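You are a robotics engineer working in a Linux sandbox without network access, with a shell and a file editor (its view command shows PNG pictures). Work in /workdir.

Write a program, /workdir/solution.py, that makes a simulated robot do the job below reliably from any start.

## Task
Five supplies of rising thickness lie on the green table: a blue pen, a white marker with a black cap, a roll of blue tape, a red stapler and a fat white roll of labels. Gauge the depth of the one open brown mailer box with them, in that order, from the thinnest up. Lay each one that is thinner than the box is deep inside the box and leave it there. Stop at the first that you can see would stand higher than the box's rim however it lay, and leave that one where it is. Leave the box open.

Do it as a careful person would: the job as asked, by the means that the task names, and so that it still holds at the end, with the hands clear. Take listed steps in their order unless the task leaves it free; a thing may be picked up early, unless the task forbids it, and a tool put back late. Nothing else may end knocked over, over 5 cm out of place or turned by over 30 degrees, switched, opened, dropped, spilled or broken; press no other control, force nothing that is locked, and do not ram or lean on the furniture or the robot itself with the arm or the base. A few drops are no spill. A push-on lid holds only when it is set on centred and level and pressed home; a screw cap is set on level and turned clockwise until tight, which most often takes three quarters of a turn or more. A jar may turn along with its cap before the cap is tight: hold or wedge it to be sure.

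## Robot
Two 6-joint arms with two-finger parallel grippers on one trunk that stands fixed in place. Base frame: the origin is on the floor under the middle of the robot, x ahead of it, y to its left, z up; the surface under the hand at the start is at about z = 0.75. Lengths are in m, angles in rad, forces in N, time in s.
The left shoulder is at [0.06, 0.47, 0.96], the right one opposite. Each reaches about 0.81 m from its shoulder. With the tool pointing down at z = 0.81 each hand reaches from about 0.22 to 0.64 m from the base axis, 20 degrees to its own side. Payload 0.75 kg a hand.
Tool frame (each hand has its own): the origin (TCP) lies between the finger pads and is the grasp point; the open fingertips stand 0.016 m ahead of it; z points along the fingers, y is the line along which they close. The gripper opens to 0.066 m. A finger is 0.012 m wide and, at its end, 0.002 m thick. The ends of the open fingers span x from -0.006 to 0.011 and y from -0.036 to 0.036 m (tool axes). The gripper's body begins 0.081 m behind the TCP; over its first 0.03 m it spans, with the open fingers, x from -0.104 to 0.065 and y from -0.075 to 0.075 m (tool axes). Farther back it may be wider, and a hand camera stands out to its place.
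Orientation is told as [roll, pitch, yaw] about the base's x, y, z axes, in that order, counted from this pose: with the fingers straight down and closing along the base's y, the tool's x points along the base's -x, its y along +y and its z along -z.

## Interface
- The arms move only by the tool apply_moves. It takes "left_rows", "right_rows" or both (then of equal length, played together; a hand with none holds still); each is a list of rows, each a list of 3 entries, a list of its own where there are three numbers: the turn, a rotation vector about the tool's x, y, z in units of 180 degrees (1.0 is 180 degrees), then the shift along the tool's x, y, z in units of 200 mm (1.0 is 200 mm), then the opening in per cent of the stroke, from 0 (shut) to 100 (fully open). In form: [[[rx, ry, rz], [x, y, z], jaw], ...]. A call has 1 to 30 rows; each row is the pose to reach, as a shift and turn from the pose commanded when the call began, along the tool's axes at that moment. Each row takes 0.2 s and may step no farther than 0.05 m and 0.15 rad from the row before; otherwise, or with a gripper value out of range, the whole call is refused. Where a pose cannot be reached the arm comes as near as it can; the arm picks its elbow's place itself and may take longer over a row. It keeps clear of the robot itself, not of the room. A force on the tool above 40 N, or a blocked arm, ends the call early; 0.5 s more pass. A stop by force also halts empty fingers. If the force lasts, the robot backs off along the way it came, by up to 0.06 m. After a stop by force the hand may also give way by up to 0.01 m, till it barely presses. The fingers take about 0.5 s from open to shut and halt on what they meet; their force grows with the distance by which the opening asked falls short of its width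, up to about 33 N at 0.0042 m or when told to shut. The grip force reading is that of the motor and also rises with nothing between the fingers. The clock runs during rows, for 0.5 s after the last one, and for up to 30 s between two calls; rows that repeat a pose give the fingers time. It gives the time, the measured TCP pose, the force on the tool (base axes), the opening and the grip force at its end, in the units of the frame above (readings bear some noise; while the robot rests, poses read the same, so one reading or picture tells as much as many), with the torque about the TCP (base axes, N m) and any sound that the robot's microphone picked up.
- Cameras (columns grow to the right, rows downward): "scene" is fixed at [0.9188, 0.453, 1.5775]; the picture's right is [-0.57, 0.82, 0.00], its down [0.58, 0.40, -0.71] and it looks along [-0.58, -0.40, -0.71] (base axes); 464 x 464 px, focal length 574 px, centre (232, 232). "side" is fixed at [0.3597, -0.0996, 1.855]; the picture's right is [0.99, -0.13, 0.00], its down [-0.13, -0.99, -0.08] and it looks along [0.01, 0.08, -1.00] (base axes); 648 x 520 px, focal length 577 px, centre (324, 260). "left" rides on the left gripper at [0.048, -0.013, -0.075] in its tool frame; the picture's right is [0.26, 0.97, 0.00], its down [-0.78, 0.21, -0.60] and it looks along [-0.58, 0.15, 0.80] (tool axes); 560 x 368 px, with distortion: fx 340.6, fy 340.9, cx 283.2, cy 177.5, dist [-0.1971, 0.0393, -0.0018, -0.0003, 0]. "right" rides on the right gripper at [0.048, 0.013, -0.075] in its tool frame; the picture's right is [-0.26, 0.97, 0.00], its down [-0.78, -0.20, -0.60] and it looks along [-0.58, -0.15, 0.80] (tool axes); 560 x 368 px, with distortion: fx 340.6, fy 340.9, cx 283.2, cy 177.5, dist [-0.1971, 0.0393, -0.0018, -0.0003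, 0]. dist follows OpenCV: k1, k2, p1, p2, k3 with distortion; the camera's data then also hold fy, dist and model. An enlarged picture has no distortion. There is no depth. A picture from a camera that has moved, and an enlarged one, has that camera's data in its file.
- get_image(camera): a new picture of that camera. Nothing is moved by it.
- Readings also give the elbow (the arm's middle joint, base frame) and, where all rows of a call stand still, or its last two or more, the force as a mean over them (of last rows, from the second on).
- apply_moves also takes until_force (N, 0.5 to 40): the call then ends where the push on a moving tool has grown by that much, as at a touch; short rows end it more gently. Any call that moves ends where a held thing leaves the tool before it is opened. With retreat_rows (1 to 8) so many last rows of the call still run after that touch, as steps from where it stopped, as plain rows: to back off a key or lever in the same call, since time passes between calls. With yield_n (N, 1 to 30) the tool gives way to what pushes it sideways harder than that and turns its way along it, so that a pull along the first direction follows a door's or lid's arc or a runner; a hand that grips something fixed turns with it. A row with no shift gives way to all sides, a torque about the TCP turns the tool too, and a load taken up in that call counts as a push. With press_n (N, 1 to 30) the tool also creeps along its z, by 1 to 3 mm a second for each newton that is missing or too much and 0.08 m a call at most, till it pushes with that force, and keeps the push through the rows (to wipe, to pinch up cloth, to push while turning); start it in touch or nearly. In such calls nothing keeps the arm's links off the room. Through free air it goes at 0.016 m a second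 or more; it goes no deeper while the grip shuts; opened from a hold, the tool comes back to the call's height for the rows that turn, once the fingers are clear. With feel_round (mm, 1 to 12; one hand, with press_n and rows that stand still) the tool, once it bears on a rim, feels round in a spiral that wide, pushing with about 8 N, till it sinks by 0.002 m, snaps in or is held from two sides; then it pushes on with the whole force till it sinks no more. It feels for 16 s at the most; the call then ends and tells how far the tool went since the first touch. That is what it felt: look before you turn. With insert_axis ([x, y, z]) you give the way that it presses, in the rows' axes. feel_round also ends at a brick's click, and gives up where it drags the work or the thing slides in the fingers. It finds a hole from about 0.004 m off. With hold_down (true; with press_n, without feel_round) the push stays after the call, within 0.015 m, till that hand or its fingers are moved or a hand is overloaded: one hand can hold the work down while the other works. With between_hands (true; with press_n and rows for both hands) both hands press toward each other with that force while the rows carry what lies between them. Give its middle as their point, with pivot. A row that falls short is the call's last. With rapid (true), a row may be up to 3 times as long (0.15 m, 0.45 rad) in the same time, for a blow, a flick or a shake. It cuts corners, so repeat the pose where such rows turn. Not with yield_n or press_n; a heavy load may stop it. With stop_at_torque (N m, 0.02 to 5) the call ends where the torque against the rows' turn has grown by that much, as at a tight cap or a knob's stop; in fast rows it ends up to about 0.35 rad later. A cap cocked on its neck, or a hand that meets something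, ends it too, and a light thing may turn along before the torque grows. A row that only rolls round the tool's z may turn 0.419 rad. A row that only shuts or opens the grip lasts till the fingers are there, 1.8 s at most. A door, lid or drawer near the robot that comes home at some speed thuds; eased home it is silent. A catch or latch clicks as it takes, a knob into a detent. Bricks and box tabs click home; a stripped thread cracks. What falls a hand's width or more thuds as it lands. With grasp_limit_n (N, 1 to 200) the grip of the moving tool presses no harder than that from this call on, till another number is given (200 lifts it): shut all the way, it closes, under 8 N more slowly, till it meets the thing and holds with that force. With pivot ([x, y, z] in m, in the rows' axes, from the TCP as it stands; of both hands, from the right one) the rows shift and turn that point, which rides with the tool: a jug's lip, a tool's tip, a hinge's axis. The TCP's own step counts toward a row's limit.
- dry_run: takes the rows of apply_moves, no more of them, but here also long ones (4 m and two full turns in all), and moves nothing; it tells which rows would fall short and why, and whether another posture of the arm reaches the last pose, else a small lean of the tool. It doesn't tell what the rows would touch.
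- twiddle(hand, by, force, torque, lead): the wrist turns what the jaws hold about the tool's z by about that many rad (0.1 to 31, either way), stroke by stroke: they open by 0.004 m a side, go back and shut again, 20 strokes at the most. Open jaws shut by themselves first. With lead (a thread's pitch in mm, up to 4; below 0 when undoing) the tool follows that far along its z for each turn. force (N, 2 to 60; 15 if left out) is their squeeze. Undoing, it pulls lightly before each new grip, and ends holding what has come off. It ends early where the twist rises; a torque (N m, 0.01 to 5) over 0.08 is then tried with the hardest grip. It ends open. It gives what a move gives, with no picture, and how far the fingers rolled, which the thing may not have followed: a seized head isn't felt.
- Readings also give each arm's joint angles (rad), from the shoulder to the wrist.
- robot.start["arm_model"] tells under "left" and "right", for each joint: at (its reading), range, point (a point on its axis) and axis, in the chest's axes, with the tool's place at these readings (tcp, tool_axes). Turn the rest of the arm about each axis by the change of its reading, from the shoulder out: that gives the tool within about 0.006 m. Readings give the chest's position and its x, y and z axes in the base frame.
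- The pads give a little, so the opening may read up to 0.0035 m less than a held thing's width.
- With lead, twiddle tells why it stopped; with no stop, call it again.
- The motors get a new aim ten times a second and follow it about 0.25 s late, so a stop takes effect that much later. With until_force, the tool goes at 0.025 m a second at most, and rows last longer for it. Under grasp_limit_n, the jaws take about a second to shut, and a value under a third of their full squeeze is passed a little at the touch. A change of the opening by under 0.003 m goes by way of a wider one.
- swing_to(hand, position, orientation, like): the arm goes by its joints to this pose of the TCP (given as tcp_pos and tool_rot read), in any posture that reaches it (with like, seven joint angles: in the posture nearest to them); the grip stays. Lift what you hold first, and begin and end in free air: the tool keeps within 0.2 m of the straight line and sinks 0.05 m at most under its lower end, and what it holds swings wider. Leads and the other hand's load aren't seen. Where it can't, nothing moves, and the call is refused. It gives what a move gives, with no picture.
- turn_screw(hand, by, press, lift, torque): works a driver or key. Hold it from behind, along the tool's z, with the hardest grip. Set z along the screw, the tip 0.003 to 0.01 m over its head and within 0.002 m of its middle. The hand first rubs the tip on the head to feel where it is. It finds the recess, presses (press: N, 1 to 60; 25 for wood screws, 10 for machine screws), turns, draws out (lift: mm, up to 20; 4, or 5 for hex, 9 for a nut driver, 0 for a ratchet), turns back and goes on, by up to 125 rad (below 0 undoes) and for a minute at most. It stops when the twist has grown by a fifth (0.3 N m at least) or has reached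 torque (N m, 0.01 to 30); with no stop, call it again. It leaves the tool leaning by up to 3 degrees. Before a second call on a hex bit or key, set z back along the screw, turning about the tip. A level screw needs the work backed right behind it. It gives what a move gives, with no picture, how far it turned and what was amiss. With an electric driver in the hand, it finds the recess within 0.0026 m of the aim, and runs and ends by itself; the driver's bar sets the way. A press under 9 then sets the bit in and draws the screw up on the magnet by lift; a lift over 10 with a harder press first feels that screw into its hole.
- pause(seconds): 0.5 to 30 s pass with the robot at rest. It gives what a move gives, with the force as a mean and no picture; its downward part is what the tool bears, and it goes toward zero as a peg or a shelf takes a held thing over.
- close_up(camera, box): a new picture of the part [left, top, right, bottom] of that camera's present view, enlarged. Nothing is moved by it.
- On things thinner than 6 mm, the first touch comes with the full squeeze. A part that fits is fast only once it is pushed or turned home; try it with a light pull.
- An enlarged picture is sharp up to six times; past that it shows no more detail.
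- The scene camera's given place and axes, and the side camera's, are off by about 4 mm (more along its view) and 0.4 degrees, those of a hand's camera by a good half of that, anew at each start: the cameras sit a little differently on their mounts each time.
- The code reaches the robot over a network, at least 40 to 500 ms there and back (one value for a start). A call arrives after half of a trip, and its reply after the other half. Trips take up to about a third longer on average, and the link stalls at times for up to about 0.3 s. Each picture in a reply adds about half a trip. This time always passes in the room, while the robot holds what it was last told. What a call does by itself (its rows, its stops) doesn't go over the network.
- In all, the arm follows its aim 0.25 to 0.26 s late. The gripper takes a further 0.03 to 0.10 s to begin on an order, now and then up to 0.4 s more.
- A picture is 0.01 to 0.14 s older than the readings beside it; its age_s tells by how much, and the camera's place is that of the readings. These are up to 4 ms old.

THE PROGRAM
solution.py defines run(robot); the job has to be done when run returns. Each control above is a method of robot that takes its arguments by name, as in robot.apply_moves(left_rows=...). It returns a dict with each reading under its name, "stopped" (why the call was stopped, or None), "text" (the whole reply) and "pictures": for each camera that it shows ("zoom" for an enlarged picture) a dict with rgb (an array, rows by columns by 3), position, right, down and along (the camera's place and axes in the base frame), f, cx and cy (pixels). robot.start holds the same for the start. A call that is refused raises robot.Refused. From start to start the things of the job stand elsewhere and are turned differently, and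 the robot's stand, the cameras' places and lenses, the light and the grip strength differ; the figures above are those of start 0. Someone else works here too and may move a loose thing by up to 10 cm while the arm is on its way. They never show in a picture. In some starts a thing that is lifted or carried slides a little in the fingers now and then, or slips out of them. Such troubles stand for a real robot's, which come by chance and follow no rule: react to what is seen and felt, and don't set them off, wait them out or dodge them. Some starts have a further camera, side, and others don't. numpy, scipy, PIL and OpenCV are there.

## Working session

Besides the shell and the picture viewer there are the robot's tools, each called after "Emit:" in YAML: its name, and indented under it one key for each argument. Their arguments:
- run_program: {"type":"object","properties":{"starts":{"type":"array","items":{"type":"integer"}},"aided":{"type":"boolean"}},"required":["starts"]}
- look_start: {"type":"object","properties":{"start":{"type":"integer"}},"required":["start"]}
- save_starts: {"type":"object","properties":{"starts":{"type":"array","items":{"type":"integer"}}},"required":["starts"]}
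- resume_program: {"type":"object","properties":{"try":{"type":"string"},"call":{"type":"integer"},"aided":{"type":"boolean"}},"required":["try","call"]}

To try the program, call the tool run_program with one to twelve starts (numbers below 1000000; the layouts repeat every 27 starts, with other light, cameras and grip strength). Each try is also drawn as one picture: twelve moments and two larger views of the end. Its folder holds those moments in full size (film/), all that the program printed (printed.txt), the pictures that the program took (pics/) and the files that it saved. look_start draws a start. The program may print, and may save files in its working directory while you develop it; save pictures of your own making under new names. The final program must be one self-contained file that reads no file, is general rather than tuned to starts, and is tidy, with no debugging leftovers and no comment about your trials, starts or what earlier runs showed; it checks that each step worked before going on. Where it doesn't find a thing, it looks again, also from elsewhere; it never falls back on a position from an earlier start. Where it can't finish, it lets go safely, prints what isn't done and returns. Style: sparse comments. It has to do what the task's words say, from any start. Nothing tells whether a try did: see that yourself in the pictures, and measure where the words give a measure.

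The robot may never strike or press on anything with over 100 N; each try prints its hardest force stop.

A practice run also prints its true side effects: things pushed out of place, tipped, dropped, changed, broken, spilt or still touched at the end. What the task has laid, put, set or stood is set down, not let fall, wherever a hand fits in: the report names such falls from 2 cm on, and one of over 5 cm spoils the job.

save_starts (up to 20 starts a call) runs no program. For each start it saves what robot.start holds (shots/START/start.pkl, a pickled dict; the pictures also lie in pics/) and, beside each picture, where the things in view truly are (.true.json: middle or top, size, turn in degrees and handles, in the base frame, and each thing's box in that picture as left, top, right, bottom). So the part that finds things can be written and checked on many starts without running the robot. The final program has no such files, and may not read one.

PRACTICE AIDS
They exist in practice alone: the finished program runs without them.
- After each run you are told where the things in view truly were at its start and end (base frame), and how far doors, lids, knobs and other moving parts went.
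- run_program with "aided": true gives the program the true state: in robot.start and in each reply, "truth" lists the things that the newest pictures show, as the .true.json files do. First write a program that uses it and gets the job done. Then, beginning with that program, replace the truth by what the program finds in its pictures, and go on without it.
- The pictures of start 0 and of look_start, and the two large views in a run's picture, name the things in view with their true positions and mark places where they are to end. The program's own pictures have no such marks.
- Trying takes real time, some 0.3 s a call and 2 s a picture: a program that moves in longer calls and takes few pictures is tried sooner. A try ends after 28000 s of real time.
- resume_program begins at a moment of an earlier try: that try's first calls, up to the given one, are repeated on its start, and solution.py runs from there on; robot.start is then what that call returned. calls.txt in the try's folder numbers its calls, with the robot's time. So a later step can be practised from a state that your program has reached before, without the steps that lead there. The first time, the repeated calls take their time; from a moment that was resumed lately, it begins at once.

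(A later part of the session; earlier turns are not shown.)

```bash
cd /workdir; ls runs; cat runs/*start13/printed.txt | tail -130
```

```text
003_start0
004_start13
005_start12
005_start13
005_start15
left_tool_rot: [0.012, 0.014, -0.002]
left_contact_force: [-10.5, 11.9, -3.4]
left_mean force: [-10.73, 12.43, -3.87]
left_torque: [0.36, 0.26, -0.04]
left_gripper_width: 0.0662
left_gripper_force: 0.0
left_joint angles: [0.831, 0.258, 0.0, 1.45, 0.002, 1.
t: 10.1
left_tcp_pos: [0.3484, 0.1519, 0.994]
left_tool_rot: [-0.005, 0.016, -1.194]
left_contact_force: [-8.0, 9.4, -3.7]
left_mean force: [-8.54, 9.87, -3.77]
left_torque: [-0.1, -0.02, -0.01]
left_gripper_width: 0.0662
left_gripper_force: 0.2
left_joint angles: [0.834, 0.264, 0.0, 1.443, 0.0, 1.4
t: 14.7
left_tcp_pos: [0.3487, 0.1516, 0.9939]
left_tool_rot: [0.016, -0.002, 0.792]
left_contact_force: [-3.5, 3.7, -1.2]
left_mean force: [-4.25, 4.39, -0.23]
left_torque: [0.07, -0.01, -0.04]
left_gripper_width: 0.0662
left_gripper_force: 0.1
left_joint angles: [0.834, 0.264, 0.0, 1.442, 0.0, 1.4
t: 19.7
left_tcp_pos: [0.5492, -0.0201, 1.0864]
left_tool_rot: [-0.04, -1.473, -0.763]
left_contact_force: [-11.0, 11.9, 0.0]
left_mean force: [-12.18, 13.68, 0.0]
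left_torque: [0.38, 0.3, 0.05]
left_gripper_width: 0.0662
left_gripper_force: 0.2
left_joint angles: [0.78, 0.538, 0.0, 1.307, -0.126, -
t: 24.0
left_tcp_pos: [0.5503, -0.0196, 1.0871]
left_tool_rot: [1.475, -0.004, -2.367]
left_contact_force: [-8.9, 10.7, -0.5]
left_mean force: [-9.09, 10.93, -0.73]
left_torque: [0.08, -0.06, -0.02]
left_gripper_width: 0.0662
left_gripper_force: 0.0
left_joint angles: [0.78, 0.539, 0.0, 1.304, -0.09
t: 29.4
left_tcp_pos: [0.5506, -0.0201, 1.0876]
left_tool_rot: [-1.476, -0.002, 0.773]
left_contact_force: [-10.0, 10.5, -1.8]
left_mean force: [-10.7, 10.23, -1.82]
left_torque: [-0.35, -0.19, -0.01]
left_gripper_width: 0.0662
left_gripper_force: 0.1
left_joint angles: [0.78, 0.541, 0.0, 1.3, -0.10
start [0.3714 0.1921 1.0079]
synced [0.3714 0.1919 1.0067] 0.9
start [ 0.3226 -0.1463  1.0356]
synced [ 0.3226 -0.1464  1.0343] 5.4
above left [0.2987 0.1735 0.7908] [7.4, -9.3, -1.5]
 step 0.795 [0.2995 0.172  0.7905] [5.8, -5.9, 2.2] [0.012, 0.009, 0.004]
 step 0.79 [0.3007 0.1704 0.79  ] [2.9, -3.4, 5.3] [0.005, 0.003, 0.004]
 step 0.785 [0.3002 0.1707 0.785 ] [2.9, -4.7, 5.9] [0.005, 0.003, 0.004]
 step 0.78 [0.3    0.1711 0.7794] [1.9, -3.0, 4.9] [0.007, 0.005, 0.002]
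 step 0.775 [0.3002 0.1709 0.7742] [2.3, -2.5, 5.7] [0.007, 0.003, 0.002]
 step 0.77 [0.3001 0.171  0.7691] [2.6, -2.6, 5.9] [0.007, 0.005, 0.002]
 step 0.765 [0.3003 0.1709 0.7664] [2.2, -2.4, 12.5] [0.007, 0.003, 0.002]
 step 0.76 [0.3004 0.1709 0.7664] [-0.8, 1.2, 25.0] [0.006, 0.003, 0.003]
 step 0.755 [0.3006 0.1709 0.7664] [-4.1, 4.3, 37.2] [0.006, 0.003, 0.003]
STOP t: 97.7
left_tcp_pos: [0.3004, 0.1709, 0.7664]
left_tool_rot: [0.005, 0.003, 0.007]
left_contact_force: [-2.1, 2.1, 0.9]
left_torque: [-0.15, -0.28, -0.01]
left_gripper_width: 0.0661
left_gripper_force: 0.0
left_joint angles: [0.894, 0.489, 0.0, 1.96, 0.0, 0.7, 0.901]
left_elbow: [0.1815, 0.318, 1.1977]
right_tcp_pos: [0.0503, -0.2015, 0.9658]
right_tool_rot: [0.0, 0.016, 1.569]
right_contact_force: [-0.3, 1.3, 0.2]
right_torque: [0.01, 0.0, -0.01]
right_gripper_width: 0.0659
right_gripper_force: 0.0
right_joint angles: [1.606, -0.232, 0.0, 2.143, 0.002, 1.248, 0.035]
right_elbow: [0.0582, -0.479, 1.2663]
left joints allow a turn about the tool's z of: [3.84, -2.094]
chest position: [-0.0, -0.0001, 0.96]
chest axes: [[1.0, 0.0, 0.0001], [0.0, 1.0, 0.0], [-0.0001, 0.0, 1.0]]
stops so far: 1, the hardest at 47 N
stopped in row 1 (left hand): the force on the tool passed its limit at 47 N (the readings are from after the stop); the commanded pose is now the measured one
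 step 0.75 [0.3004 0.1709 0.7664] [-2.1, 2.1, 0.9] [0.005, 0.003, 0.007]
 step 0.745 [0.3004 0.1708 0.7664] [-3.0, 3.2, 9.8] [0.005, 0.003, 0.007]
above left [0.3564 0.1722 0.8184] [-10.3, 11.0, 2.7]
 touch [0.3618 0.1682 0.7669] [1.4, -2.1, 7.3]
 up 4cm [0.3565 0.1737 0.7904]
above right [ 0.3015 -0.1718  0.7988] [3.3, 1.2, 5.8]
 step 0.795 [ 0.3011 -0.1718  0.7938] [1.6, 1.9, 5.2] [-0.003, 0.004, -0.005]
 step 0.79 [ 0.3005 -0.1721  0.789 ] [1.9, 1.7, 6.2] [-0.003, 0.004, -0.005]
 step 0.785 [ 0.3008 -0.172   0.7839] [1.0, 1.5, 6.3] [-0.003, 0.004, -0.005]
 step 0.78 [ 0.3006 -0.172   0.7793] [1.6, 1.9, 7.3] [-0.003, 0.004, -0.005]
 step 0.775 [ 0.3001 -0.1724  0.7732] [0.0, 0.3, 6.1] [-0.007, 0.005, -0.005]
 step 0.77 [ 0.3    -0.1718  0.7685] [0.9, 0.4, 6.1] [-0.003, 0.004, -0.005]
 step 0.765 [ 0.3002 -0.1718  0.7658] [-0.8, -1.2, 11.9] [-0.003, 0.004, -0.004]
 step 0.76 [ 0.3006 -0.1713  0.7656] [-1.7, -2.3, 23.6] [0.002, 0.0, 0.004]
 step 0.755 [ 0.3009 -0.1708  0.7655] [-6.5, -8.7, 32.3] [0.004, 0.0, 0.009]
STOP t: 195.8
left_tcp_pos: [0.0504, 0.2013, 0.9656]
left_tool_rot: [0.0, 0.014, -1.569]
left_contact_force: [-0.8, -1.7, -0.5]
left_torque: [-0.02, 0.01, -0.02]
left_gripper_width: 0.0662
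left_gripper_force: 0.0
left_joint angles: [1.607, -0.232, 0.0, 2.143, 0.0, 1.244, 0.037]
left_elbow: [0.0608, 0.4791, 1.266]
right_tcp_pos: [0.3011, -0.1714, 0.7657]
right_tool_rot: [0.005, 0.002, 0.019]
right_contact_force: [0.1, -1.7, 5.7]
right_torque: [0.63, -0.26, 0.12]
right_gripper_width: 0.0637
right_gripper_force: 0.0
right_joint angles: [0.89, 0.487, 0.0, 1.967, 0.007, 0.684, 0.864]
right_elbow: [0.1807, -0.3183, 1.1978]
right joints allow a turn about the tool's z of: [2.094, -3.84]
chest position: [-0.0002, -0.0002, 0.96]
chest axes: [[1.0, 0.0, 0.0002], [0.0, 1.0, 0.0001], [-0.0002, -0.0001, 1.0]]
stops so far: 2, the hardest at 47 N
stopped in row 1 (right hand): the force on the tool passed its limit at 45 N (the readings are from after the stop); the commanded pose is now the measured one
 step 0.75 [ 0.3011 -0.1714  0.7657] [0.1, -1.7, 5.7] [0.005, 0.002, 0.019]
 step 0.745 [ 0.3011 -0.1713  0.7657] [-5.1, -5.4, 12.4] [0.005, 0.002, 0.018]
above right [ 0.3587 -0.1688  0.8188] [-9.5, -9.5, 1.3]
 touch [ 0.3632 -0.1666  0.7673] [1.4, 1.1, 6.4]
 up 4cm [ 0.3568 -0.1725  0.787 ]
```

```bash
cd /workdir && ls -la . src runs && cat src/a_kin.py
```

```text
.:
total 100
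drwxr-xr-x  8 agent agent  4096 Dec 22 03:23 .
drwxr-xr-x 22 root  root   4096 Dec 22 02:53 ..
-rw-r--r--  1 agent agent  1360 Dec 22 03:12 dev.py
-rw-r--r--  1 agent agent  2550 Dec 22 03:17 feas.py
-rw-r--r--  1 agent agent  2440 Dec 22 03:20 feas2.py
-rw-r--r--  1 agent agent   518 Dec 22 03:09 mont.py
-rw-r--r--  1 agent agent  1230 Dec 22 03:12 ov.py
-rw-r--r--  1 agent agent  1039 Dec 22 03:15 ov2.py
-rw-r--r--  1 agent agent  1008 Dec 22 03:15 ov3.py
-rw-r--r--  1 agent agent   863 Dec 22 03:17 ov4.py
-rw-r--r--  1 agent agent   590 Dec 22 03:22 ov5.py
drwxr-xr-x  2 agent agent  4096 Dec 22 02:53 pics
drwxr-xr-x  7 agent agent  4096 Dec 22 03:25 runs
drwxr-xr-x 39 agent agent  4096 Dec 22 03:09 shots
-rw-r--r--  1 agent agent 19575 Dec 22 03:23 solution.py
drwxr-xr-x  2 agent agent  4096 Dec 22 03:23 src
drwxr-xr-x  3 agent agent  4096 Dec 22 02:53 start0
-rw-r--r--  1 agent agent   664 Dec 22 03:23 t_route.py
-rw-r--r--  1 agent agent  1108 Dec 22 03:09 tab.py
-rw-r--r--  1 agent agent   590 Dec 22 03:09 tab2.py
drwxr-xr-x  2 agent agent  4096 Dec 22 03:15 v

runs:
total 28
drwxr-xr-x 7 agent agent 4096 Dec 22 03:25 .
drwxr-xr-x 8 agent agent 4096 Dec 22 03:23 ..
drwxr-xr-x 4 agent agent 4096 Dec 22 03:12 003_start0
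drwxr-xr-x 4 agent agent 4096 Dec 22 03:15 004_start13
drwxr-xr-x 4 agent agent 4096 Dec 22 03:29 005_start12
drwxr-xr-x 4 agent agent 4096 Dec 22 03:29 005_start13
drwxr-xr-x 4 agent agent 4096 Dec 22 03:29 005_start15

src:
total 36
drwxr-xr-x 2 agent agent  4096 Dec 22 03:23 .
drwxr-xr-x 8 agent agent  4096 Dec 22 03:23 ..
-rw-r--r-- 1 agent agent  4887 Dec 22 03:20 a_kin.py
-rw-r--r-- 1 agent agent 10722 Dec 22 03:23 b_world.py
-rw-r--r-- 1 agent agent  3455 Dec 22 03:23 x_exp3.py
-rw-r--r-- 1 agent agent   511 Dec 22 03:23 x_truth.py
import math

import cv2
import numpy as np
from scipy import ndimage
from scipy.optimize import least_squares
from scipy.spatial.transform import Rotation

TABLE = 0.75
UP = np.array([0.0, 0.0, 1.0])
DOWN = np.diag([-1.0, 1.0, -1.0])


def turn(axis, angle):
    angle = np.asarray(angle, float)
    i, j = (axis + 1) % 3, (axis + 2) % 3
    R = np.zeros(angle.shape + (3, 3))
    R[..., axis, axis] = 1
    R[..., i, i] = R[..., j, j] = np.cos(angle)
    R[..., j, i] = np.sin(angle)
    R[..., i, j] = -R[..., j, i]
    return R


def rotvec(R):
    return Rotation.from_matrix(R).as_rotvec()


def rotmat(v):
    return Rotation.from_rotvec(v).as_matrix()


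def wrap(angle, period=2 * math.pi):
    return (angle + period / 2) % period - period / 2


def norm(v):
    return np.linalg.norm(v, axis=-1)


def apply(R, v):
    return np.einsum("...ij,...j->...i", R, v)


# ---------------------------------------------------------------- arms

SIDE = {"left": 1, "right": -1}
UPPER, FORE, HAND, CRANK = 0.3058, 0.3, 0.1998, 0.196
TIP, STROKE = 0.016, 0.066
FLANGE = np.array([[0.0, 0, 1], [0, 1, 0], [-1, 0, 0]])
Q_LOW = np.array([-2.2, -1.2, 0.38, -2.2, 0.3, -2.9])
Q_HIGH = np.array([2.2, 1.205, 2.75, 2.2, 2.05, 2.9])


def shoulder(hand):
    return np.array([0.06, 0.47 * SIDE[hand], 0.96])


def links(hand, q):
    """Origin and axes of the upper arm, forearm, wrist link and tool at joint angles q."""
    a, s, e, r, w, t = np.moveaxis(np.asarray(q, float), -1, 0)
    heading = turn(2, a)
    upper = heading @ turn(1, s + CRANK - math.pi / 2)
    elbow = shoulder(hand) + UPPER * upper[..., 0]
    fore = heading @ turn(1, s + e - math.pi / 2) @ turn(0, r)
    wrist = elbow + FORE * fore[..., 0]
    link = fore @ turn(1, w)
    return (elbow, upper), (wrist, fore), (wrist, link), (wrist + HAND * link[..., 0], link @ turn(0, t) @ FLANGE)


def forward(hand, q):
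    return links(hand, q)[3]


def inverse(hand, p, R):
    """Elbow-up joint angles for a tool pose, and whether they are usable."""
    d = p - HAND * R[..., 2] - shoulder(hand)
    a = np.arctan2(d[..., 1], d[..., 0])
    length = norm(d)
    bend = np.arccos(np.clip((length ** 2 - UPPER ** 2 - FORE ** 2) / (2 * UPPER * FORE), -1, 1))
    s = (np.arctan2(norm(d[..., :2]), d[..., 2]) - CRANK
         - np.arctan2(FORE * np.sin(bend), UPPER + FORE * np.cos(bend)))
    e = bend + CRANK
    M = np.swapaxes(turn(2, a) @ turn(1, s + e - math.pi / 2), -1, -2) @ R @ FLANGE.T
    q = np.stack([a, s, e, np.arctan2(M[..., 1, 0], -M[..., 2, 0]),
                  np.arccos(np.clip(M[..., 0, 0], -1, 1)),
                  np.arctan2(M[..., 0, 1], M[..., 0, 2])], -1)
    return q, np.all((q > Q_LOW) & (q < Q_HIGH), -1)


def tool_spheres(hand, gap):
    """Rows of x, y, z, radius in the tool frame; the fingers come first."""
    balls = []
    for s in (-1, 1):
        for x0, x1, z, r in ((-0.003, 0.008, 0.013, 0.003), (-0.006, 0.01, 0.001, 0.006),
                             (-0.01, 0.013, -0.015, 0.0095), (-0.014, 0.016, -0.036, 0.015),
                             (-0.006, 0.006, -0.06, 0.016)):
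            balls += [(x, s * (gap / 2 + min(r, 0.015)), z, r) for x in (x0, x1)]
    for s in (-1, 1):
        for x, y in ((0.008, 0.064), (0.014, 0.04), (0.019, 0.014)):
            balls += [(k * x, s * y, -0.086, 0.016) for k in (-1, 1)]
        balls += [(-0.106, s * 0.008, -0.116, 0.021), (-0.086, s * 0.008, -0.129, 0.021)]
    balls += [(0.055, -0.015 * SIDE[hand], -0.084, 0.013), (-0.05, 0, -0.128, 0.017), (0, 0, -0.114, 0.031)]
    return np.array(balls)


FINGERS = 20
LINK_SPHERES = (
    np.array([(0, 0, 0, 0.055), (-0.05, 0, 0, 0.05), (-0.11, 0, 0, 0.04), (-0.17, 0, 0, 0.04)]),
    np.array([(0, 0.015, 0, 0.021), (0, -0.015, 0, 0.021), (-0.005, 0, 0, 0.028), (-0.03, 0, 0, 0.028),
              (-0.058, 0, 0, 0.028), (-0.085, 0, 0, 0.028), (-0.064, -0.023, 0, 0.027),
              (-0.085, -0.023, 0, 0.027), (-0.115, 0, 0, 0.026), (-0.14, 0, 0, 0.026), (-0.165, 0, 0, 0.026),
              (-0.19, 0, 0, 0.026), (-0.215, 0, 0, 0.028), (-0.245, 0, 0, 0.04), (-0.27, 0, 0, 0.048)]),
    np.array([(0.025, 0.013, 0, 0.02), (0.025, -0.013, 0, 0.02), (0.052, 0.011, 0.002, 0.023),
              (0.052, -0.011, 0.002, 0.023), (0.048, 0, 0.02, 0.023)]))


def arm_spheres(hand, q, tool):
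    frames = links(hand, q)[::-1]
    parts = (tool,) + LINK_SPHERES[::-1]
    centres = [p[:, None] + balls[:, :3] @ np.swapaxes(R, 1, 2) for (p, R), balls in zip(frames, parts)]
    return np.concatenate(centres, 1), np.concatenate([balls[:, 3] for balls in parts])


def joints_of(reading, hand):
    a, s, _, e, r, w, t = reading[hand + "_joint angles"]
    k = -SIDE[hand]
    return np.array([k * a, s, e, k * r, w, k * t])


def pose_of(reading, hand):
    R = Rotation.from_euler("xyz", reading[hand + "_tool_rot"]).as_matrix() @ DOWN
    return np.array(reading[hand + "_tcp_pos"]), R
```

```bash
cd /workdir && cat src/b_world.py && cat src/x_truth.py && cat src/x_exp3.py
```

```text
# ---------------------------------------------------------------- things

FLOOR, RIM = TABLE + 0.003, TABLE + 0.084
INNER = np.array([0.162, 0.1405])
HINGE = np.array([0.0, 0.151, TABLE + 0.082])
ORDER = ("pen", "marker", "tape", "stapler", "labels")
SIZE = {"pen": (0.142, 0.011, 0.01), "marker": (0.135, 0.019, 0.018), "tape": (0.112, 0.112, 0.025),
        "stapler": (0.15, 0.038, 0.058), "labels": (0.09, 0.09, 0.106)}
BORE = {"tape": 0.038, "labels": 0.0}


def slab(P, low, high):
    gaps = [np.maximum(low[i] - P[..., i], P[..., i] - high[i]) for i in range(len(low))]
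    outside = np.sqrt(sum(np.maximum(g, 0) ** 2 for g in gaps))
    return outside + np.minimum(np.maximum.reduce(gaps), 0)


def thing_distance(name, P):
    """Signed distance of points in the thing's frame, whose origin is under its middle."""
    length, width, height = SIZE[name]
    if name in BORE:
        flat = np.stack([np.hypot(P[..., 0], P[..., 1]), P[..., 2]], -1)
        return slab(flat, (BORE[name] or -1, 0), (length / 2, height))
    return slab(P, (-length / 2, -width / 2, 0), (length / 2, width / 2, height))


def thing_spheres(name):
    length, width, height = SIZE[name]
    if name in BORE:
        r = height / 2
        return np.array([((length / 2 - r) * math.cos(a), (length / 2 - r) * math.sin(a), r, r)
                         for a in np.arange(14) * math.pi / 7])
    r = min(width, height) / 2
    return np.array([(x, 0, z, r) for z in sorted({r, height - r})
                     for x in np.linspace(r - length / 2, length / 2 - r, 7)])


def local(P, pose):
    return (P - pose[0]) @ pose[1]


def flat_pose(x, y, yaw, z=TABLE):
    return np.array([x, y, z]), turn(2, yaw)


def lid_axes(angle):
    """Columns: along the hinge, up the lid, and out of its inner face."""
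    c, s = math.cos(angle), math.sin(angle)
    return np.array([[1, 0, 0], [0, -c, -s], [0, s, -c]])


class Box:
    """The open mailer: x runs along the hinge and y toward it."""
    STEP, CORNER, SHAPE = 0.005, np.array([0, -0.27, TABLE - 0.02]), (62, 142, 116)
    fields = {}

    def __init__(self, x, y, yaw, lid):
        self.state = np.array([x, y, yaw, lid])
        self.pose = flat_pose(x, y, yaw, 0.0)

    @classmethod
    def field(cls, degrees):
        if degrees not in cls.fields:
            P = np.stack(np.indices(cls.SHAPE, np.float32), -1) * cls.STEP + cls.CORNER
            L = (P - HINGE) @ lid_axes(math.radians(degrees))
            cls.fields[degrees] = np.minimum.reduce([
                slab(P, (0.162, -0.152, 0), (0.176, 0.151, RIM)),
                slab(P, (-1, -0.146, 0), (0.176, -0.1405, RIM)),
                slab(P, (-1, 0.1405, 0), (0.176, 0.151, RIM)),
                slab(L, (-1, 0, -0.003), (0.17, 0.302, 0.002)),
                slab(L, (-1, 0.302, -0.003), (0.18, 0.38, 0.002)),
                slab(L, (0.165, 0, 0), (0.17, 0.295, 0.068)),
                slab(L, (0.176, 0.302, 0), (0.18, 0.365, 0.07))]).astype(np.float32)
        return cls.fields[degrees]

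    def distance(self, P):
        Q = local(P, self.pose)
        Q[..., 0] = abs(Q[..., 0])
        index = np.moveaxis((Q - self.CORNER) / self.STEP, -1, 0)
        return ndimage.map_coordinates(self.field(round(math.degrees(self.state[3]))), index,
                                       order=1, mode="nearest")

    def inset(self, P):
        """How far points are inside the walls, seen from above."""
        return np.min(INNER - abs(local(P, self.pose)[..., :2]), -1)


class World:
    """What the arms must keep clear of."""
    CELL, CORNER, SHAPE = 0.005, np.array([0.1, -0.8]), (180, 320)
    CLUTTER_TOP = TABLE + 0.085

    def __init__(self):
        self.box = None
        self.things = {}
        self.clutter = None
        self.arms = {}

    def lookup(self, grid, P):
        index = np.moveaxis((P[..., :2] - self.CORNER) / self.CELL, -1, 0)
        return ndimage.map_coordinates(grid, index, order=1, mode="nearest")

    def fixed_distance(self, hand, P):
        d = np.minimum(self.box.distance(P), slab(P, (-0.3, -0.6, 0), (0.18, 0.6, TABLE + 0.083)) + 0.006)
        for other, balls in self.arms.items():
            if other != hand:
                gaps = (P * P).sum(-1)[..., None] - 2 * P @ balls[:, :3].T + (balls[:, :3] ** 2).sum(1)
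                d = np.minimum(d, (np.sqrt(abs(gaps)) - balls[:, 3]).min(-1))
        return d

    def loose_distance(self, P, skip=()):
        d = np.full(P.shape[:-1], 0.2)
        for name, pose in self.things.items():
            if name not in skip:
                d = np.minimum(d, thing_distance(name, local(P, pose)))
        if self.clutter is not None:
            beside, above = self.lookup(self.clutter, P), P[..., 2] - self.CLUTTER_TOP
            d = np.minimum(d, slab(np.stack([beside, above], -1), (-9, -9), (0, 0)))
        return d

    def set_arm(self, hand, q):
        (elbow, _), (wrist, _), _, (p, R) = links(hand, q)
        balls = [(*(p + R @ c), r) for c, r in (((0, 0, -0.03), 0.06), ((0, 0, -0.1), 0.085),
                                                ((-0.09, 0, -0.12), 0.045))]
        balls += [(*c, 0.055) for c in np.linspace(wrist, elbow, 4)]
        balls += [(*shoulder(hand), 0.1), (*(shoulder(hand) + elbow) / 2, 0.07)]
        self.arms[hand] = np.array(balls)


# ---------------------------------------------------------------- paths

LEVER = np.array([0.5, 0.5, 0.35, 0.2, 0.22, 0.12])
BRACKET = np.array([[-0.106, 0, -0.116], [-0.086, 0, -0.129]])


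def self_clearance(hand, q):
    """Gap between the gripper's bracket and the forearm, and between the hand and its own base."""
    _, (wrist, fore), _, (p, R) = links(hand, q)
    P = (p[:, None] + BRACKET @ np.swapaxes(R, 1, 2) - wrist[:, None]) @ fore
    bracket = slab(P, (-0.3, -0.045, -0.022), (0, 0.022, 0.022)).min(1) - 0.01
    body = p - 0.1 * R[..., 2]
    return np.minimum(bracket, norm((body - shoulder(hand))[:, :2]) - 0.17)


class Space:
    """Clearance of one arm, with what it carries, as a function of its joint angles."""

    def __init__(self, world, hand, gap=STROKE, load=None):
        self.world, self.hand = world, hand
        self.tool = tool_spheres(hand, gap)
        self.skip, self.up = (), None
        if load:
            name, (p, R) = load
            balls = thing_spheres(name)
            self.tool = np.vstack([self.tool, np.c_[balls[:, :3] @ R.T + p, balls[:, 3]]])
            self.skip, self.up = (name,), R[:, 2]

    def gaps(self, q):
        C, r = arm_spheres(self.hand, q, self.tool)
        d = self.world.fixed_distance(self.hand, C)
        n = len(self.tool)
        low = np.minimum(self.world.loose_distance(C[:, :n], self.skip), C[:, :n, 2] - FLOOR)
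        d[:, :n] = np.minimum(d[:, :n], low + 0.008)
        return np.c_[d - r, self_clearance(self.hand, q) + 0.015]

    def clearance(self, q):
        return self.gaps(np.atleast_2d(q)).min(1)

    def strain(self, q):
        gaps = self.gaps(q)
        cost = (np.maximum(0.05 - gaps, 0) ** 3).sum(1) * 600 + np.maximum(0.03 - gaps.min(1), 0) ** 2 * 600
        R = forward(self.hand, q)[1]
        up = -R[:, 2, 2] if self.up is None else R[:, 2] @ self.up
        return cost + (1 - up) ** 2 * (0.02 if self.up is None else 0.15)


def resample(path, step=None, count=None):
    along = np.r_[0, np.cumsum(norm(np.diff(path, axis=0) * LEVER) + 1e-9)]
    at = np.linspace(0, along[-1], count or int(along[-1] / step) + 2)
    return np.stack([np.interp(at, along, path[:, j]) for j in range(6)], 1)


def connect(space, start, goal, need, rng, tries=900):
    """Two random trees grown toward each other; None if they do not meet."""
    def grow(tree, target, reach):
        nodes, parents = tree
        i = int(np.argmin(norm((np.array(nodes) - target) * LEVER)))
        line = resample(np.array([nodes[i], target]), 0.012)[1:]
        part = line[:reach]
        blocked = np.flatnonzero(space.clearance(part) < need)
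        n = blocked[0] if len(blocked) else len(part)
        for k in sorted({*range(3, n, 4), n - 1} - {-1}):
            nodes.append(line[k])
            parents.append(i)
            i = len(nodes) - 1
        return n > 0, n == len(line)

    def branch(tree):
        i, out = len(tree[0]) - 1, []
        while i >= 0:
            out.append(tree[0][i])
            i = tree[1][i]
        return out

    trees = ([start], [-1]), ([goal], [-1])
    if grow(trees[0], goal, 999)[1]:
        return np.array([start, goal])
    for k in range(tries):
        a, b = trees[k % 2], trees[1 - k % 2]
        seed = a[0][rng.integers(len(a[0]))]
        target = np.clip(seed + rng.normal(size=6) * rng.choice([0.02, 0.06, 0.15]) / LEVER, Q_LOW, Q_HIGH)
        if grow(a, target, 16)[0] and grow(b, a[0][-1], 999)[1]:
            return np.array(branch(trees[0])[::-1] + branch(trees[1]))
    return None


def relax(space, path, need):
    """Shorten a path and push it away from obstacles."""
    def merit(q):
        return space.strain(q).mean() + 0.02 * len(q) * ((np.diff(q, axis=0) * LEVER) ** 2).sum()

    path = resample(path, 0.012)
    for rounds in range(3):
        q = resample(path, count=int(np.clip(len(resample(path, 0.018)), 6, 60)))
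        n = len(q) - 2
        smooth = np.linalg.inv(2.2 * np.eye(n) - np.eye(n, k=1) - np.eye(n, k=-1))
        value, step = merit(q), 0.02
        for _ in range(22):
            probes = q[1:-1] + np.r_[np.zeros((1, 6)), np.diag(0.001 / LEVER)][:, None]
            costs = space.strain(probes.reshape(-1, 6)).reshape(7, n)
            slope = (costs[1:] - costs[0]).T / 0.001 / len(q) - 0.04 * len(q) * np.diff(q, 2, axis=0) * LEVER
            way = smooth @ slope
            way /= norm(way).max() + 1e-12
            while step > 3e-4:
                trial = q.copy()
                trial[1:-1] = np.clip(q[1:-1] - step * way / LEVER, Q_LOW, Q_HIGH)
                new = merit(trial)
                if new < value and space.clearance(resample(trial, 0.01)).min() > need - 0.002:
                    q, value, step, path = trial, new, min(step * 1.6, 0.05), trial
                    break
                step /= 2
            else:
                break
    return path, value


def route(space, start, goal, rng):
    ends = space.clearance(np.array([start, goal])).min()
    for need in (min(0.022, ends - 0.002), min(0.012, ends - 0.004), min(0.004, ends - 0.007)):
        found = []
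        for _ in range(3):
            path = connect(space, start, goal, need, rng)
            if path is None:
                break
            found.append(relax(space, path, need))
            if len(path) == 2:
                break
        if found:
            return min(found, key=lambda f: f[1])[0]
    return None


NAMES={'pen':'pen','marker pen':'marker','masking tape':'tape','stapler':'stapler','label roll':'labels'}
def from_truth(world,truth):
    lid=math.radians(112.2)
    for t in truth:
        if t['name']=='mailer box lid': lid=math.radians(t['now'])
    for t in truth:
        if t['name']=='mailer box' and 'top' in t: world.box=Box(*t['top'][:2],math.radians(t['yaw']),lid)
        if t['name'] in NAMES: world.things[NAMES[t['name']]]=flat_pose(*t['centre'][:2],math.radians(t['yaw']),t['foot_top_z'][0])

import pickle
class Arm:
    def __init__(s,robot,hand):
        s.robot,s.hand=robot,hand; s.r=robot.start; s.aim=pose_of(s.r,hand); s.jaw=100
    def sync(s,pose):
        s.r=s.robot.swing_to(hand=s.hand,position=pose[0].tolist(),orientation=Rotation.from_matrix(pose[1]@DOWN).as_euler('xyz').tolist(),like=s.r[s.hand+'_joint angles']); s.aim=pose
    def poses(s,P,R,**kw):
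        for i in range(0,len(P),30):
            p0,R0=s.aim
            rows=[[(rotvec(R0.T@b)/math.pi).tolist(),((a-p0)@R0/.2).tolist(),s.jaw] for a,b in zip(P[i:i+30],R[i:i+30])]
            s.r=s.robot.apply_moves(**{s.hand+'_rows':rows},**kw); s.aim=P[i:i+30][-1],R[i:i+30][-1]
            if s.r['stopped']: print('STOP',s.r['text']); return
    def follow(s,path):
        q=resample(path,.003); P,R=forward(s.hand,q)
        t=np.r_[0,np.cumsum(np.maximum(norm(np.diff(P,axis=0))/.035,norm(rotvec(np.swapaxes(R[:-1],1,2)@R[1:]))/.125))]
        k=np.minimum(np.searchsorted(t,np.linspace(0,t[-1],int(t[-1])+2)[1:]),len(t)-1)
        for i in range(0,len(k),20): s.poses(P[k[i:i+20]],R[k[i:i+20]])
def run(robot):
    rng=np.random.default_rng(1); W=World(); from_truth(W,robot.start['truth']); log=[]; zooms=[]
    A={h:Arm(robot,h) for h in SIDE}
    park={h:inverse(h,np.array([0.05,0.2*SIDE[h],0.97]),turn(2,-SIDE[h]*1.57)@DOWN)[0] for h in SIDE}
    for h in SIDE: W.set_arm(h,joints_of(robot.start,h))
    def go(h,q):
        a=A[h]; P=route(Space(W,h),inverse(h,*a.aim)[0],q,rng); a.follow(P); W.set_arm(h,q)
    for h in SIDE:
        a=A[h]; print('start',a.aim[0]); t=a.r['t']; a.sync(a.aim); print('synced',pose_of(a.r,h)[0],a.r['t']-t); go(h,park[h])
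    p=robot.start['pictures']['side']; H,Wd=p['rgb'].shape[:2]
    zooms.append(robot.get_image(camera='side')['pictures']['side'])
    for x in(0,Wd//2):
        for y in(0,H//2): zooms.append(robot.close_up(camera='side',box=[x,y,x+Wd//2,y+H//2])['pictures']['zoom'])
    for h in SIDE:
        a=A[h]; n=0
        while n<12:
            p=np.array([rng.uniform(.3,.55),SIDE[h]*rng.uniform(-.05,.35),rng.uniform(.84,.92)])
            R=turn(2,rng.uniform(-2.5,2.5))@turn(0,rng.uniform(-.3,.3))@turn(1,rng.uniform(-.7,.6))@DOWN
            c=p+R@[-.06,0,.04]
            q,ok=inverse(h,p,R)
            if not ok or Space(W,h).clearance(q)[0]<.04 or W.box.inset(c)>-.09 or c[0]<.28 or c[0]>.45: continue
            n+=1; go(h,q); r0=a.r; r=robot.pause(seconds=.5)
            log.append((h,q,{k:v for k,v in r0.items() if k!='truth'},{k:v for k,v in r.items() if k!='truth'},robot.get_image(camera=h)['pictures'][h]))
        for k,(xy,uf) in enumerate([((.3,.17*SIDE[h]),4),((.36,.17*SIDE[h]),8)]):
            R=DOWN; p=np.array([*xy,.80]); go(h,inverse(h,p,R)[0]); print('above',h,pose_of(a.r,h)[0],a.r[h+'_contact_force'])
            if k==0:
                for z in np.arange(.795,.744,-.005):
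                    a.poses([np.array([*xy,z])],[R]); print(' step',round(z,3),pose_of(a.r,h)[0],a.r[h+'_contact_force'],a.r[h+'_tool_rot'])
                a.poses([np.array([*xy,.78]),p],[R,R])
            else:
                a.poses([np.array([*xy,z]) for z in np.arange(.795,.74,-.005)],[R]*11,until_force=uf); print(' touch',pose_of(a.r,h)[0],a.r[h+'_contact_force'])
                a.r=robot.apply_moves(**{h+'_rows':[[[0,0,0],[0,0,-.2],100]]*2}); print(' up 4cm',pose_of(a.r,h)[0]); a.sync((p,R))
        go(h,park[h])
    pickle.dump((log,zooms,robot.start['truth']),open('log.pkl','wb'))
```

```bash
cd /workdir && cat dev.py tab.py && cat feas2.py && cat t_route.py && cat shots/0/pics/000_side.true.json | head -150
```

```text
import json,glob,pickle,os,sys,cv2,numpy as np
from tab import truth
def start(s): return pickle.load(open(f'shots/{s}/start.pkl','rb'))
def starts(): return [s for s in sorted(int(x) for x in os.listdir('shots')) if os.path.exists(f'shots/{s}/start.pkl')]
def loadpic(f):
    d=json.load(open(f.replace('.png','.json')))
    d={k:(np.array(v) if isinstance(v,list) else v) for k,v in d.items()}
    d['rgb']=cv2.imread(f)[:,:,::-1].copy(); return d
def proj(p,P):
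    P=np.asarray(P,float)-p['position']
    x,y,z=P@p['right'],P@p['down'],P@p['along']
    x=x/z;y=y/z
    if 'dist' in p:
        k1,k2,p1,p2,k3=p['dist']; r=x*x+y*y; g=1+k1*r+k2*r*r+k3*r**3
        x,y=x*g+2*p1*x*y+p2*(r+2*x*x), y*g+p1*(r+2*y*y)+2*p2*x*y
    return np.stack([p['cx']+p['f']*x,p['cy']+p.get('fy',p['f'])*y],-1)
def canvas(p,k=2): return cv2.resize(p['rgb'][:,:,::-1],None,fx=k,fy=k,interpolation=cv2.INTER_CUBIC)
def poly(im,p,P,k=2,c=(0,0,255),closed=True):
    cv2.polylines(im,[np.round((proj(p,P)*k-0.5)*16).astype(np.int32)],closed,c,1,cv2.LINE_AA,4)
def Rz(a): c,s=np.cos(a),np.sin(a); return np.array([[c,-s,0],[s,c,0],[0,0,1]])
def grid(ims,n):
    h=max(i.shape[0] for i in ims); w=max(i.shape[1] for i in ims)
    M=np.zeros((h*((len(ims)+n-1)//n),w*n,3),np.uint8)
    for i,im in enumerate(ims): M[i//n*h:i//n*h+im.shape[0],i%n*w:i%n*w+im.shape[1]]=im
    return M
import json,glob,pickle,os,sys
def truth(s):
    T={}
    for f in glob.glob(f'shots/{s}/pics/*.true.json'):
        for t in json.load(open(f))['things']:
            k=t['name']+('_top' if 'top' in t else '')
            T[k]=t
    return T
if __name__=='__main__':
  for s in sorted(int(x) for x in os.listdir('shots')):
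    if not os.path.exists(f'shots/{s}/start.pkl'): continue
    T=truth(s); d=pickle.load(open(f'shots/{s}/start.pkl','rb'))
    print('==',s,list(d['pictures']), d['pictures']['scene']['position'], d['pictures']['scene']['f'],d['left_tcp_pos'],d['right_tcp_pos'],d['chest position'])
    for k in ['mailer box','mailer box_top','mailer box lid','pen','marker pen','masking tape','stapler','stapler arm','label roll']:
        t=T.get(k)
        if t: print('   ',k,t.get('centre',t.get('top')),t.get('size'),t.get('yaw'),t.get('foot_top_z'),t.get('now',''), t.get('handles',''))
        else: print('   ',k,None)
    print('    other',[k for k in T if k not in ['mailer box','mailer box_top','mailer box lid','pen','marker pen','masking tape','stapler','stapler arm','label roll']])
src=open('feas.py').read(); exec(src[:src.index('rng=')])
rng=np.random.default_rng(0)
COM={'pen':.005,'tape':.0125,'stapler':.025}
# params: x,y,yaw,incl,roll,lift,u,alpha,gz
LIM={'pen':([-.15,-.13,-4,-.8,-1.3,0,-.055,-.95,0],[.15,.13,4,.8,1.3,.04,.055,.95,1e-6]),
'tape':([-.15,-.13,-4,-.8,-.8,0,-1,-.95,.002],[.15,.13,4,.8,.8,.04,1,.95,.008]),
'stapler':([-.15,-.13,-4,-.6,-.15,0,-.05,-1.1,.015],[.15,.13,4,.6,.15,.04,.05,1.1,.035])}
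def ev(name,h,X,RB,tb,fmax):
    B,gy,gz,w=OBJ[name]
    Ro=turn(2,X[:,2])@turn(1,X[:,3])@turn(0,X[:,4])
    O=B[:,:3]@np.swapaxes(Ro,1,2)
    c=np.c_[X[:,:2],0*X[:,0]]@RB.T+tb; c[:,2]=.753+X[:,5]-(O[:,:,2]-B[:,3]).min(1)
    fall=c[:,2]+Ro[:,2,2]*COM[name]-COM[name]-.753
    G=turn(1,X[:,7])@DOWN
    g=np.c_[X[:,6]*(name!='tape'),np.sign(X[:,6])*gy,X[:,8]+.001+.008*abs(np.sin(X[:,7]))]-TIP*G[:,:,2]
    R=Ro@G; p=c+apply(Ro,g)
    q,ok=inverse(h,p,R)
    viol=(np.maximum(Q_LOW-q,0)+np.maximum(q-Q_HIGH,0)).sum(1)*.2+np.maximum(norm(p-HAND*R[:,:,2]-shoulder(h))-.603,0)*3
    C,r=arm_spheres(h,q,tool_spheres(h,w+.01))
    d=(look((C-tb)@RB)-r).min(1)
    d=np.minimum(d,(C[:,20:,2]-r[20:]).min(1)-.753+.01)
    d=np.minimum(d,(look((O+c[:,None]-tb)@RB)-B[:,3]).min(1))
    inside=np.minimum(.162-abs(((O+c[:,None]-tb)@RB)[...,0])-B[:,3],.1405-abs(((O+c[:,None]-tb)@RB)[...,1])-B[:,3]).min(1)
    d=np.minimum(d,inside+.005)
    return d-viol-3*np.maximum(fall-fmax,0),fall
def best(name,h,RB,tb,fmax):
    lo,hi=map(np.array,LIM[name]); X=rng.uniform(lo,hi,(8000,9)); X[:,3]*=fmax/.04; X[:,5]*=fmax/.08
    f,_=ev(name,h,X,RB,tb,fmax); k=np.argsort(-f)[:40]; X,f=X[k],f[k]
    for it in range(40):
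        Y=np.clip(X[:,None]+rng.normal(size=(40,20,9))*(hi-lo)*np.array([1,1,.4,1,1,1,1,1,1])*.1*.93**it*(rng.random((40,20,9))<.6),lo,hi)
        g=ev(name,h,Y.reshape(-1,9),RB,tb,fmax)[0].reshape(40,20); j=g.argmax(1); m=g[np.arange(40),j]>f
        X[m]=Y[np.arange(40),j][m]; f[m]=g[np.arange(40),j][m]
    i=f.argmax(); return f[i],X[i]
np.set_printoptions(precision=2,suppress=True,linewidth=200)
for s,hs in [(3,'lr'),(9,'l'),(17,'l'),(20,'l'),(25,'l'),(26,'l'),(22,'lr')]:
    T=truth(s); b=T['mailer box_top']; RB=Rz(np.radians(b['yaw'])); tb=np.array([*b['top'][:2],0])
    for h in hs:
      h={'l':'left','r':'right'}[h]
      for name in OBJ:
        r=[best(name,h,RB,tb,fm) for fm in (.005,.017,.03,.042)]
        print(s,h,name,[int(x[0]*1000) for x in r],r[1][1],r[2][1],flush=True)
from dev import *
import time
for f in ['a_kin','b_world','x_truth']: exec(open(f'src/{f}.py').read())
rng=np.random.default_rng(0)
for s in starts()[:26]:
    d=start(s); W=World(); from_truth(W,list(truth(s).values()))
    for h in SIDE: W.set_arm(h,joints_of(d,h))
    for h in SIDE:
        t=time.time(); sp=Space(W,h); q0=joints_of(d,h)
        q1,ok=inverse(h,np.array([0.05,0.2*SIDE[h],0.97]),turn(2,-SIDE[h]*1.57)@DOWN)
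        P=route(sp,q0,q1,rng)
        print(s,h,ok,np.round(sp.clearance(np.array([q0,q1])),3),None if P is None else (round(sp.clearance(resample(P,.005)).min(),3),len(resample(P,.01))),round(time.time()-t,2))
        W.set_arm(h,q1)
{"time_s": 0.0, "things": [{"name": "pen", "centre": [0.272, 0.148, 0.755], "size": [0.142, 0.012, 0.01], "yaw": -168.0, "tilt": 0, "foot_top_z": [0.75, 0.76], "box": [228, 183, 269, 200]}, {"name": "mailer box", "top": [0.64, -0.015, 0.753], "size": [0.324, 0.281], "yaw": 6.0}, {"name": "marker pen", "centre": [0.267, -0.092, 0.759], "size": [0.135, 0.02, 0.018], "yaw": -151.0, "tilt": 0, "foot_top_z": [0.75, 0.768], "box": [244, 287, 307, 336]}, {"name": "masking tape", "centre": [0.37, 0.331, 0.762], "size": [0.112, 0.112, 0.025], "yaw": 164.0, "tilt": 0, "foot_top_z": [0.75, 0.775], "box": [273, 57, 330, 117]}, {"name": "stapler", "centre": [0.278, -0.338, 0.766], "size": [0.15, 0.038, 0.032], "yaw": -23.0, "tilt": 0, "foot_top_z": [0.75, 0.782], "box": [257, 423, 338, 453]}, {"name": "dust flap", "centre": [0.455, 0.141, 0.981], "handles": [[0.458, 0.114, 0.996]], "moves": "turns", "axis": [0.04, -0.37, -0.93], "pivot": [0.451, 0.173, 0.972], "now": 0.0, "shut_open": [0.0, 60.0], "box": [356, 76, 373, 205]}, {"name": "stapler arm", "centre": [0.279, -0.339, 0.791], "handles": [[0.241, -0.323, 0.806]], "moves": "turns", "axis": [-0.38, -0.92, 0.0], "pivot": [0.332, -0.361, 0.774], "now": -0.0, "shut_open": [0.0, 9.0], "box": [259, 430, 336, 465]}, {"name": "mailer box lid", "centre": [0.617, 0.191, 0.97], "handles": [[0.611, 0.247, 1.109]], "moves": "turns", "axis": [-0.99, -0.11, 0.0], "pivot": [0.623, 0.135, 0.832], "now": 112.2, "shut_open": [0.0, 112.0], "box": [359, 0, 596, 181]}, {"name": "front flap", "centre": [0.61, 0.259, 1.148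], "handles": [[0.608, 0.277, 1.182]], "moves": "turns", "axis": [-0.99, -0.11, 0.0], "pivot": [0.611, 0.248, 1.112], "now": 90.0, "shut_open": [0.0, 90.0], "box": [345, 0, 634, 90]}, {"name": "label roll", "centre": [0.243, -0.45, 0.803], "size": [0.09, 0.09, 0.106], "yaw": -90.0, "tilt": 0, "foot_top_z": [0.75, 0.856], "box": [256, 480, 311, 520]}, {"name": "mailer box", "centre": [0.64, -0.014, 0.792], "size": [0.36, 0.303, 0.084], "yaw": 6.0, "tilt": 0, "foot_top_z": [0.75, 0.834], "box": [353, 138, 595, 340]}, {"name": "bagged grey top", "centre": [0.579, -0.441, 0.783], "size": [0.31, 0.218, 0.037], "yaw": -91.0, "tilt": 1, "foot_top_z": [0.762, 0.803], "box": [398, 389, 521, 520]}, {"name": "bagged light blue top", "centre": [0.579, -0.472, 0.798], "size": [0.316, 0.207, 0.059], "yaw": -88.0, "tilt": 1, "foot_top_z": [0.764, 0.832], "box": [402, 404, 522, 520]}, {"name": "bagged black top", "centre": [0.607, -0.434, 0.764], "size": [0.338, 0.262, 0.029], "yaw": -92.0, "tilt": 0, "foot_top_z": [0.75, 0.779], "box": [401, 375, 560, 519]}]}
```

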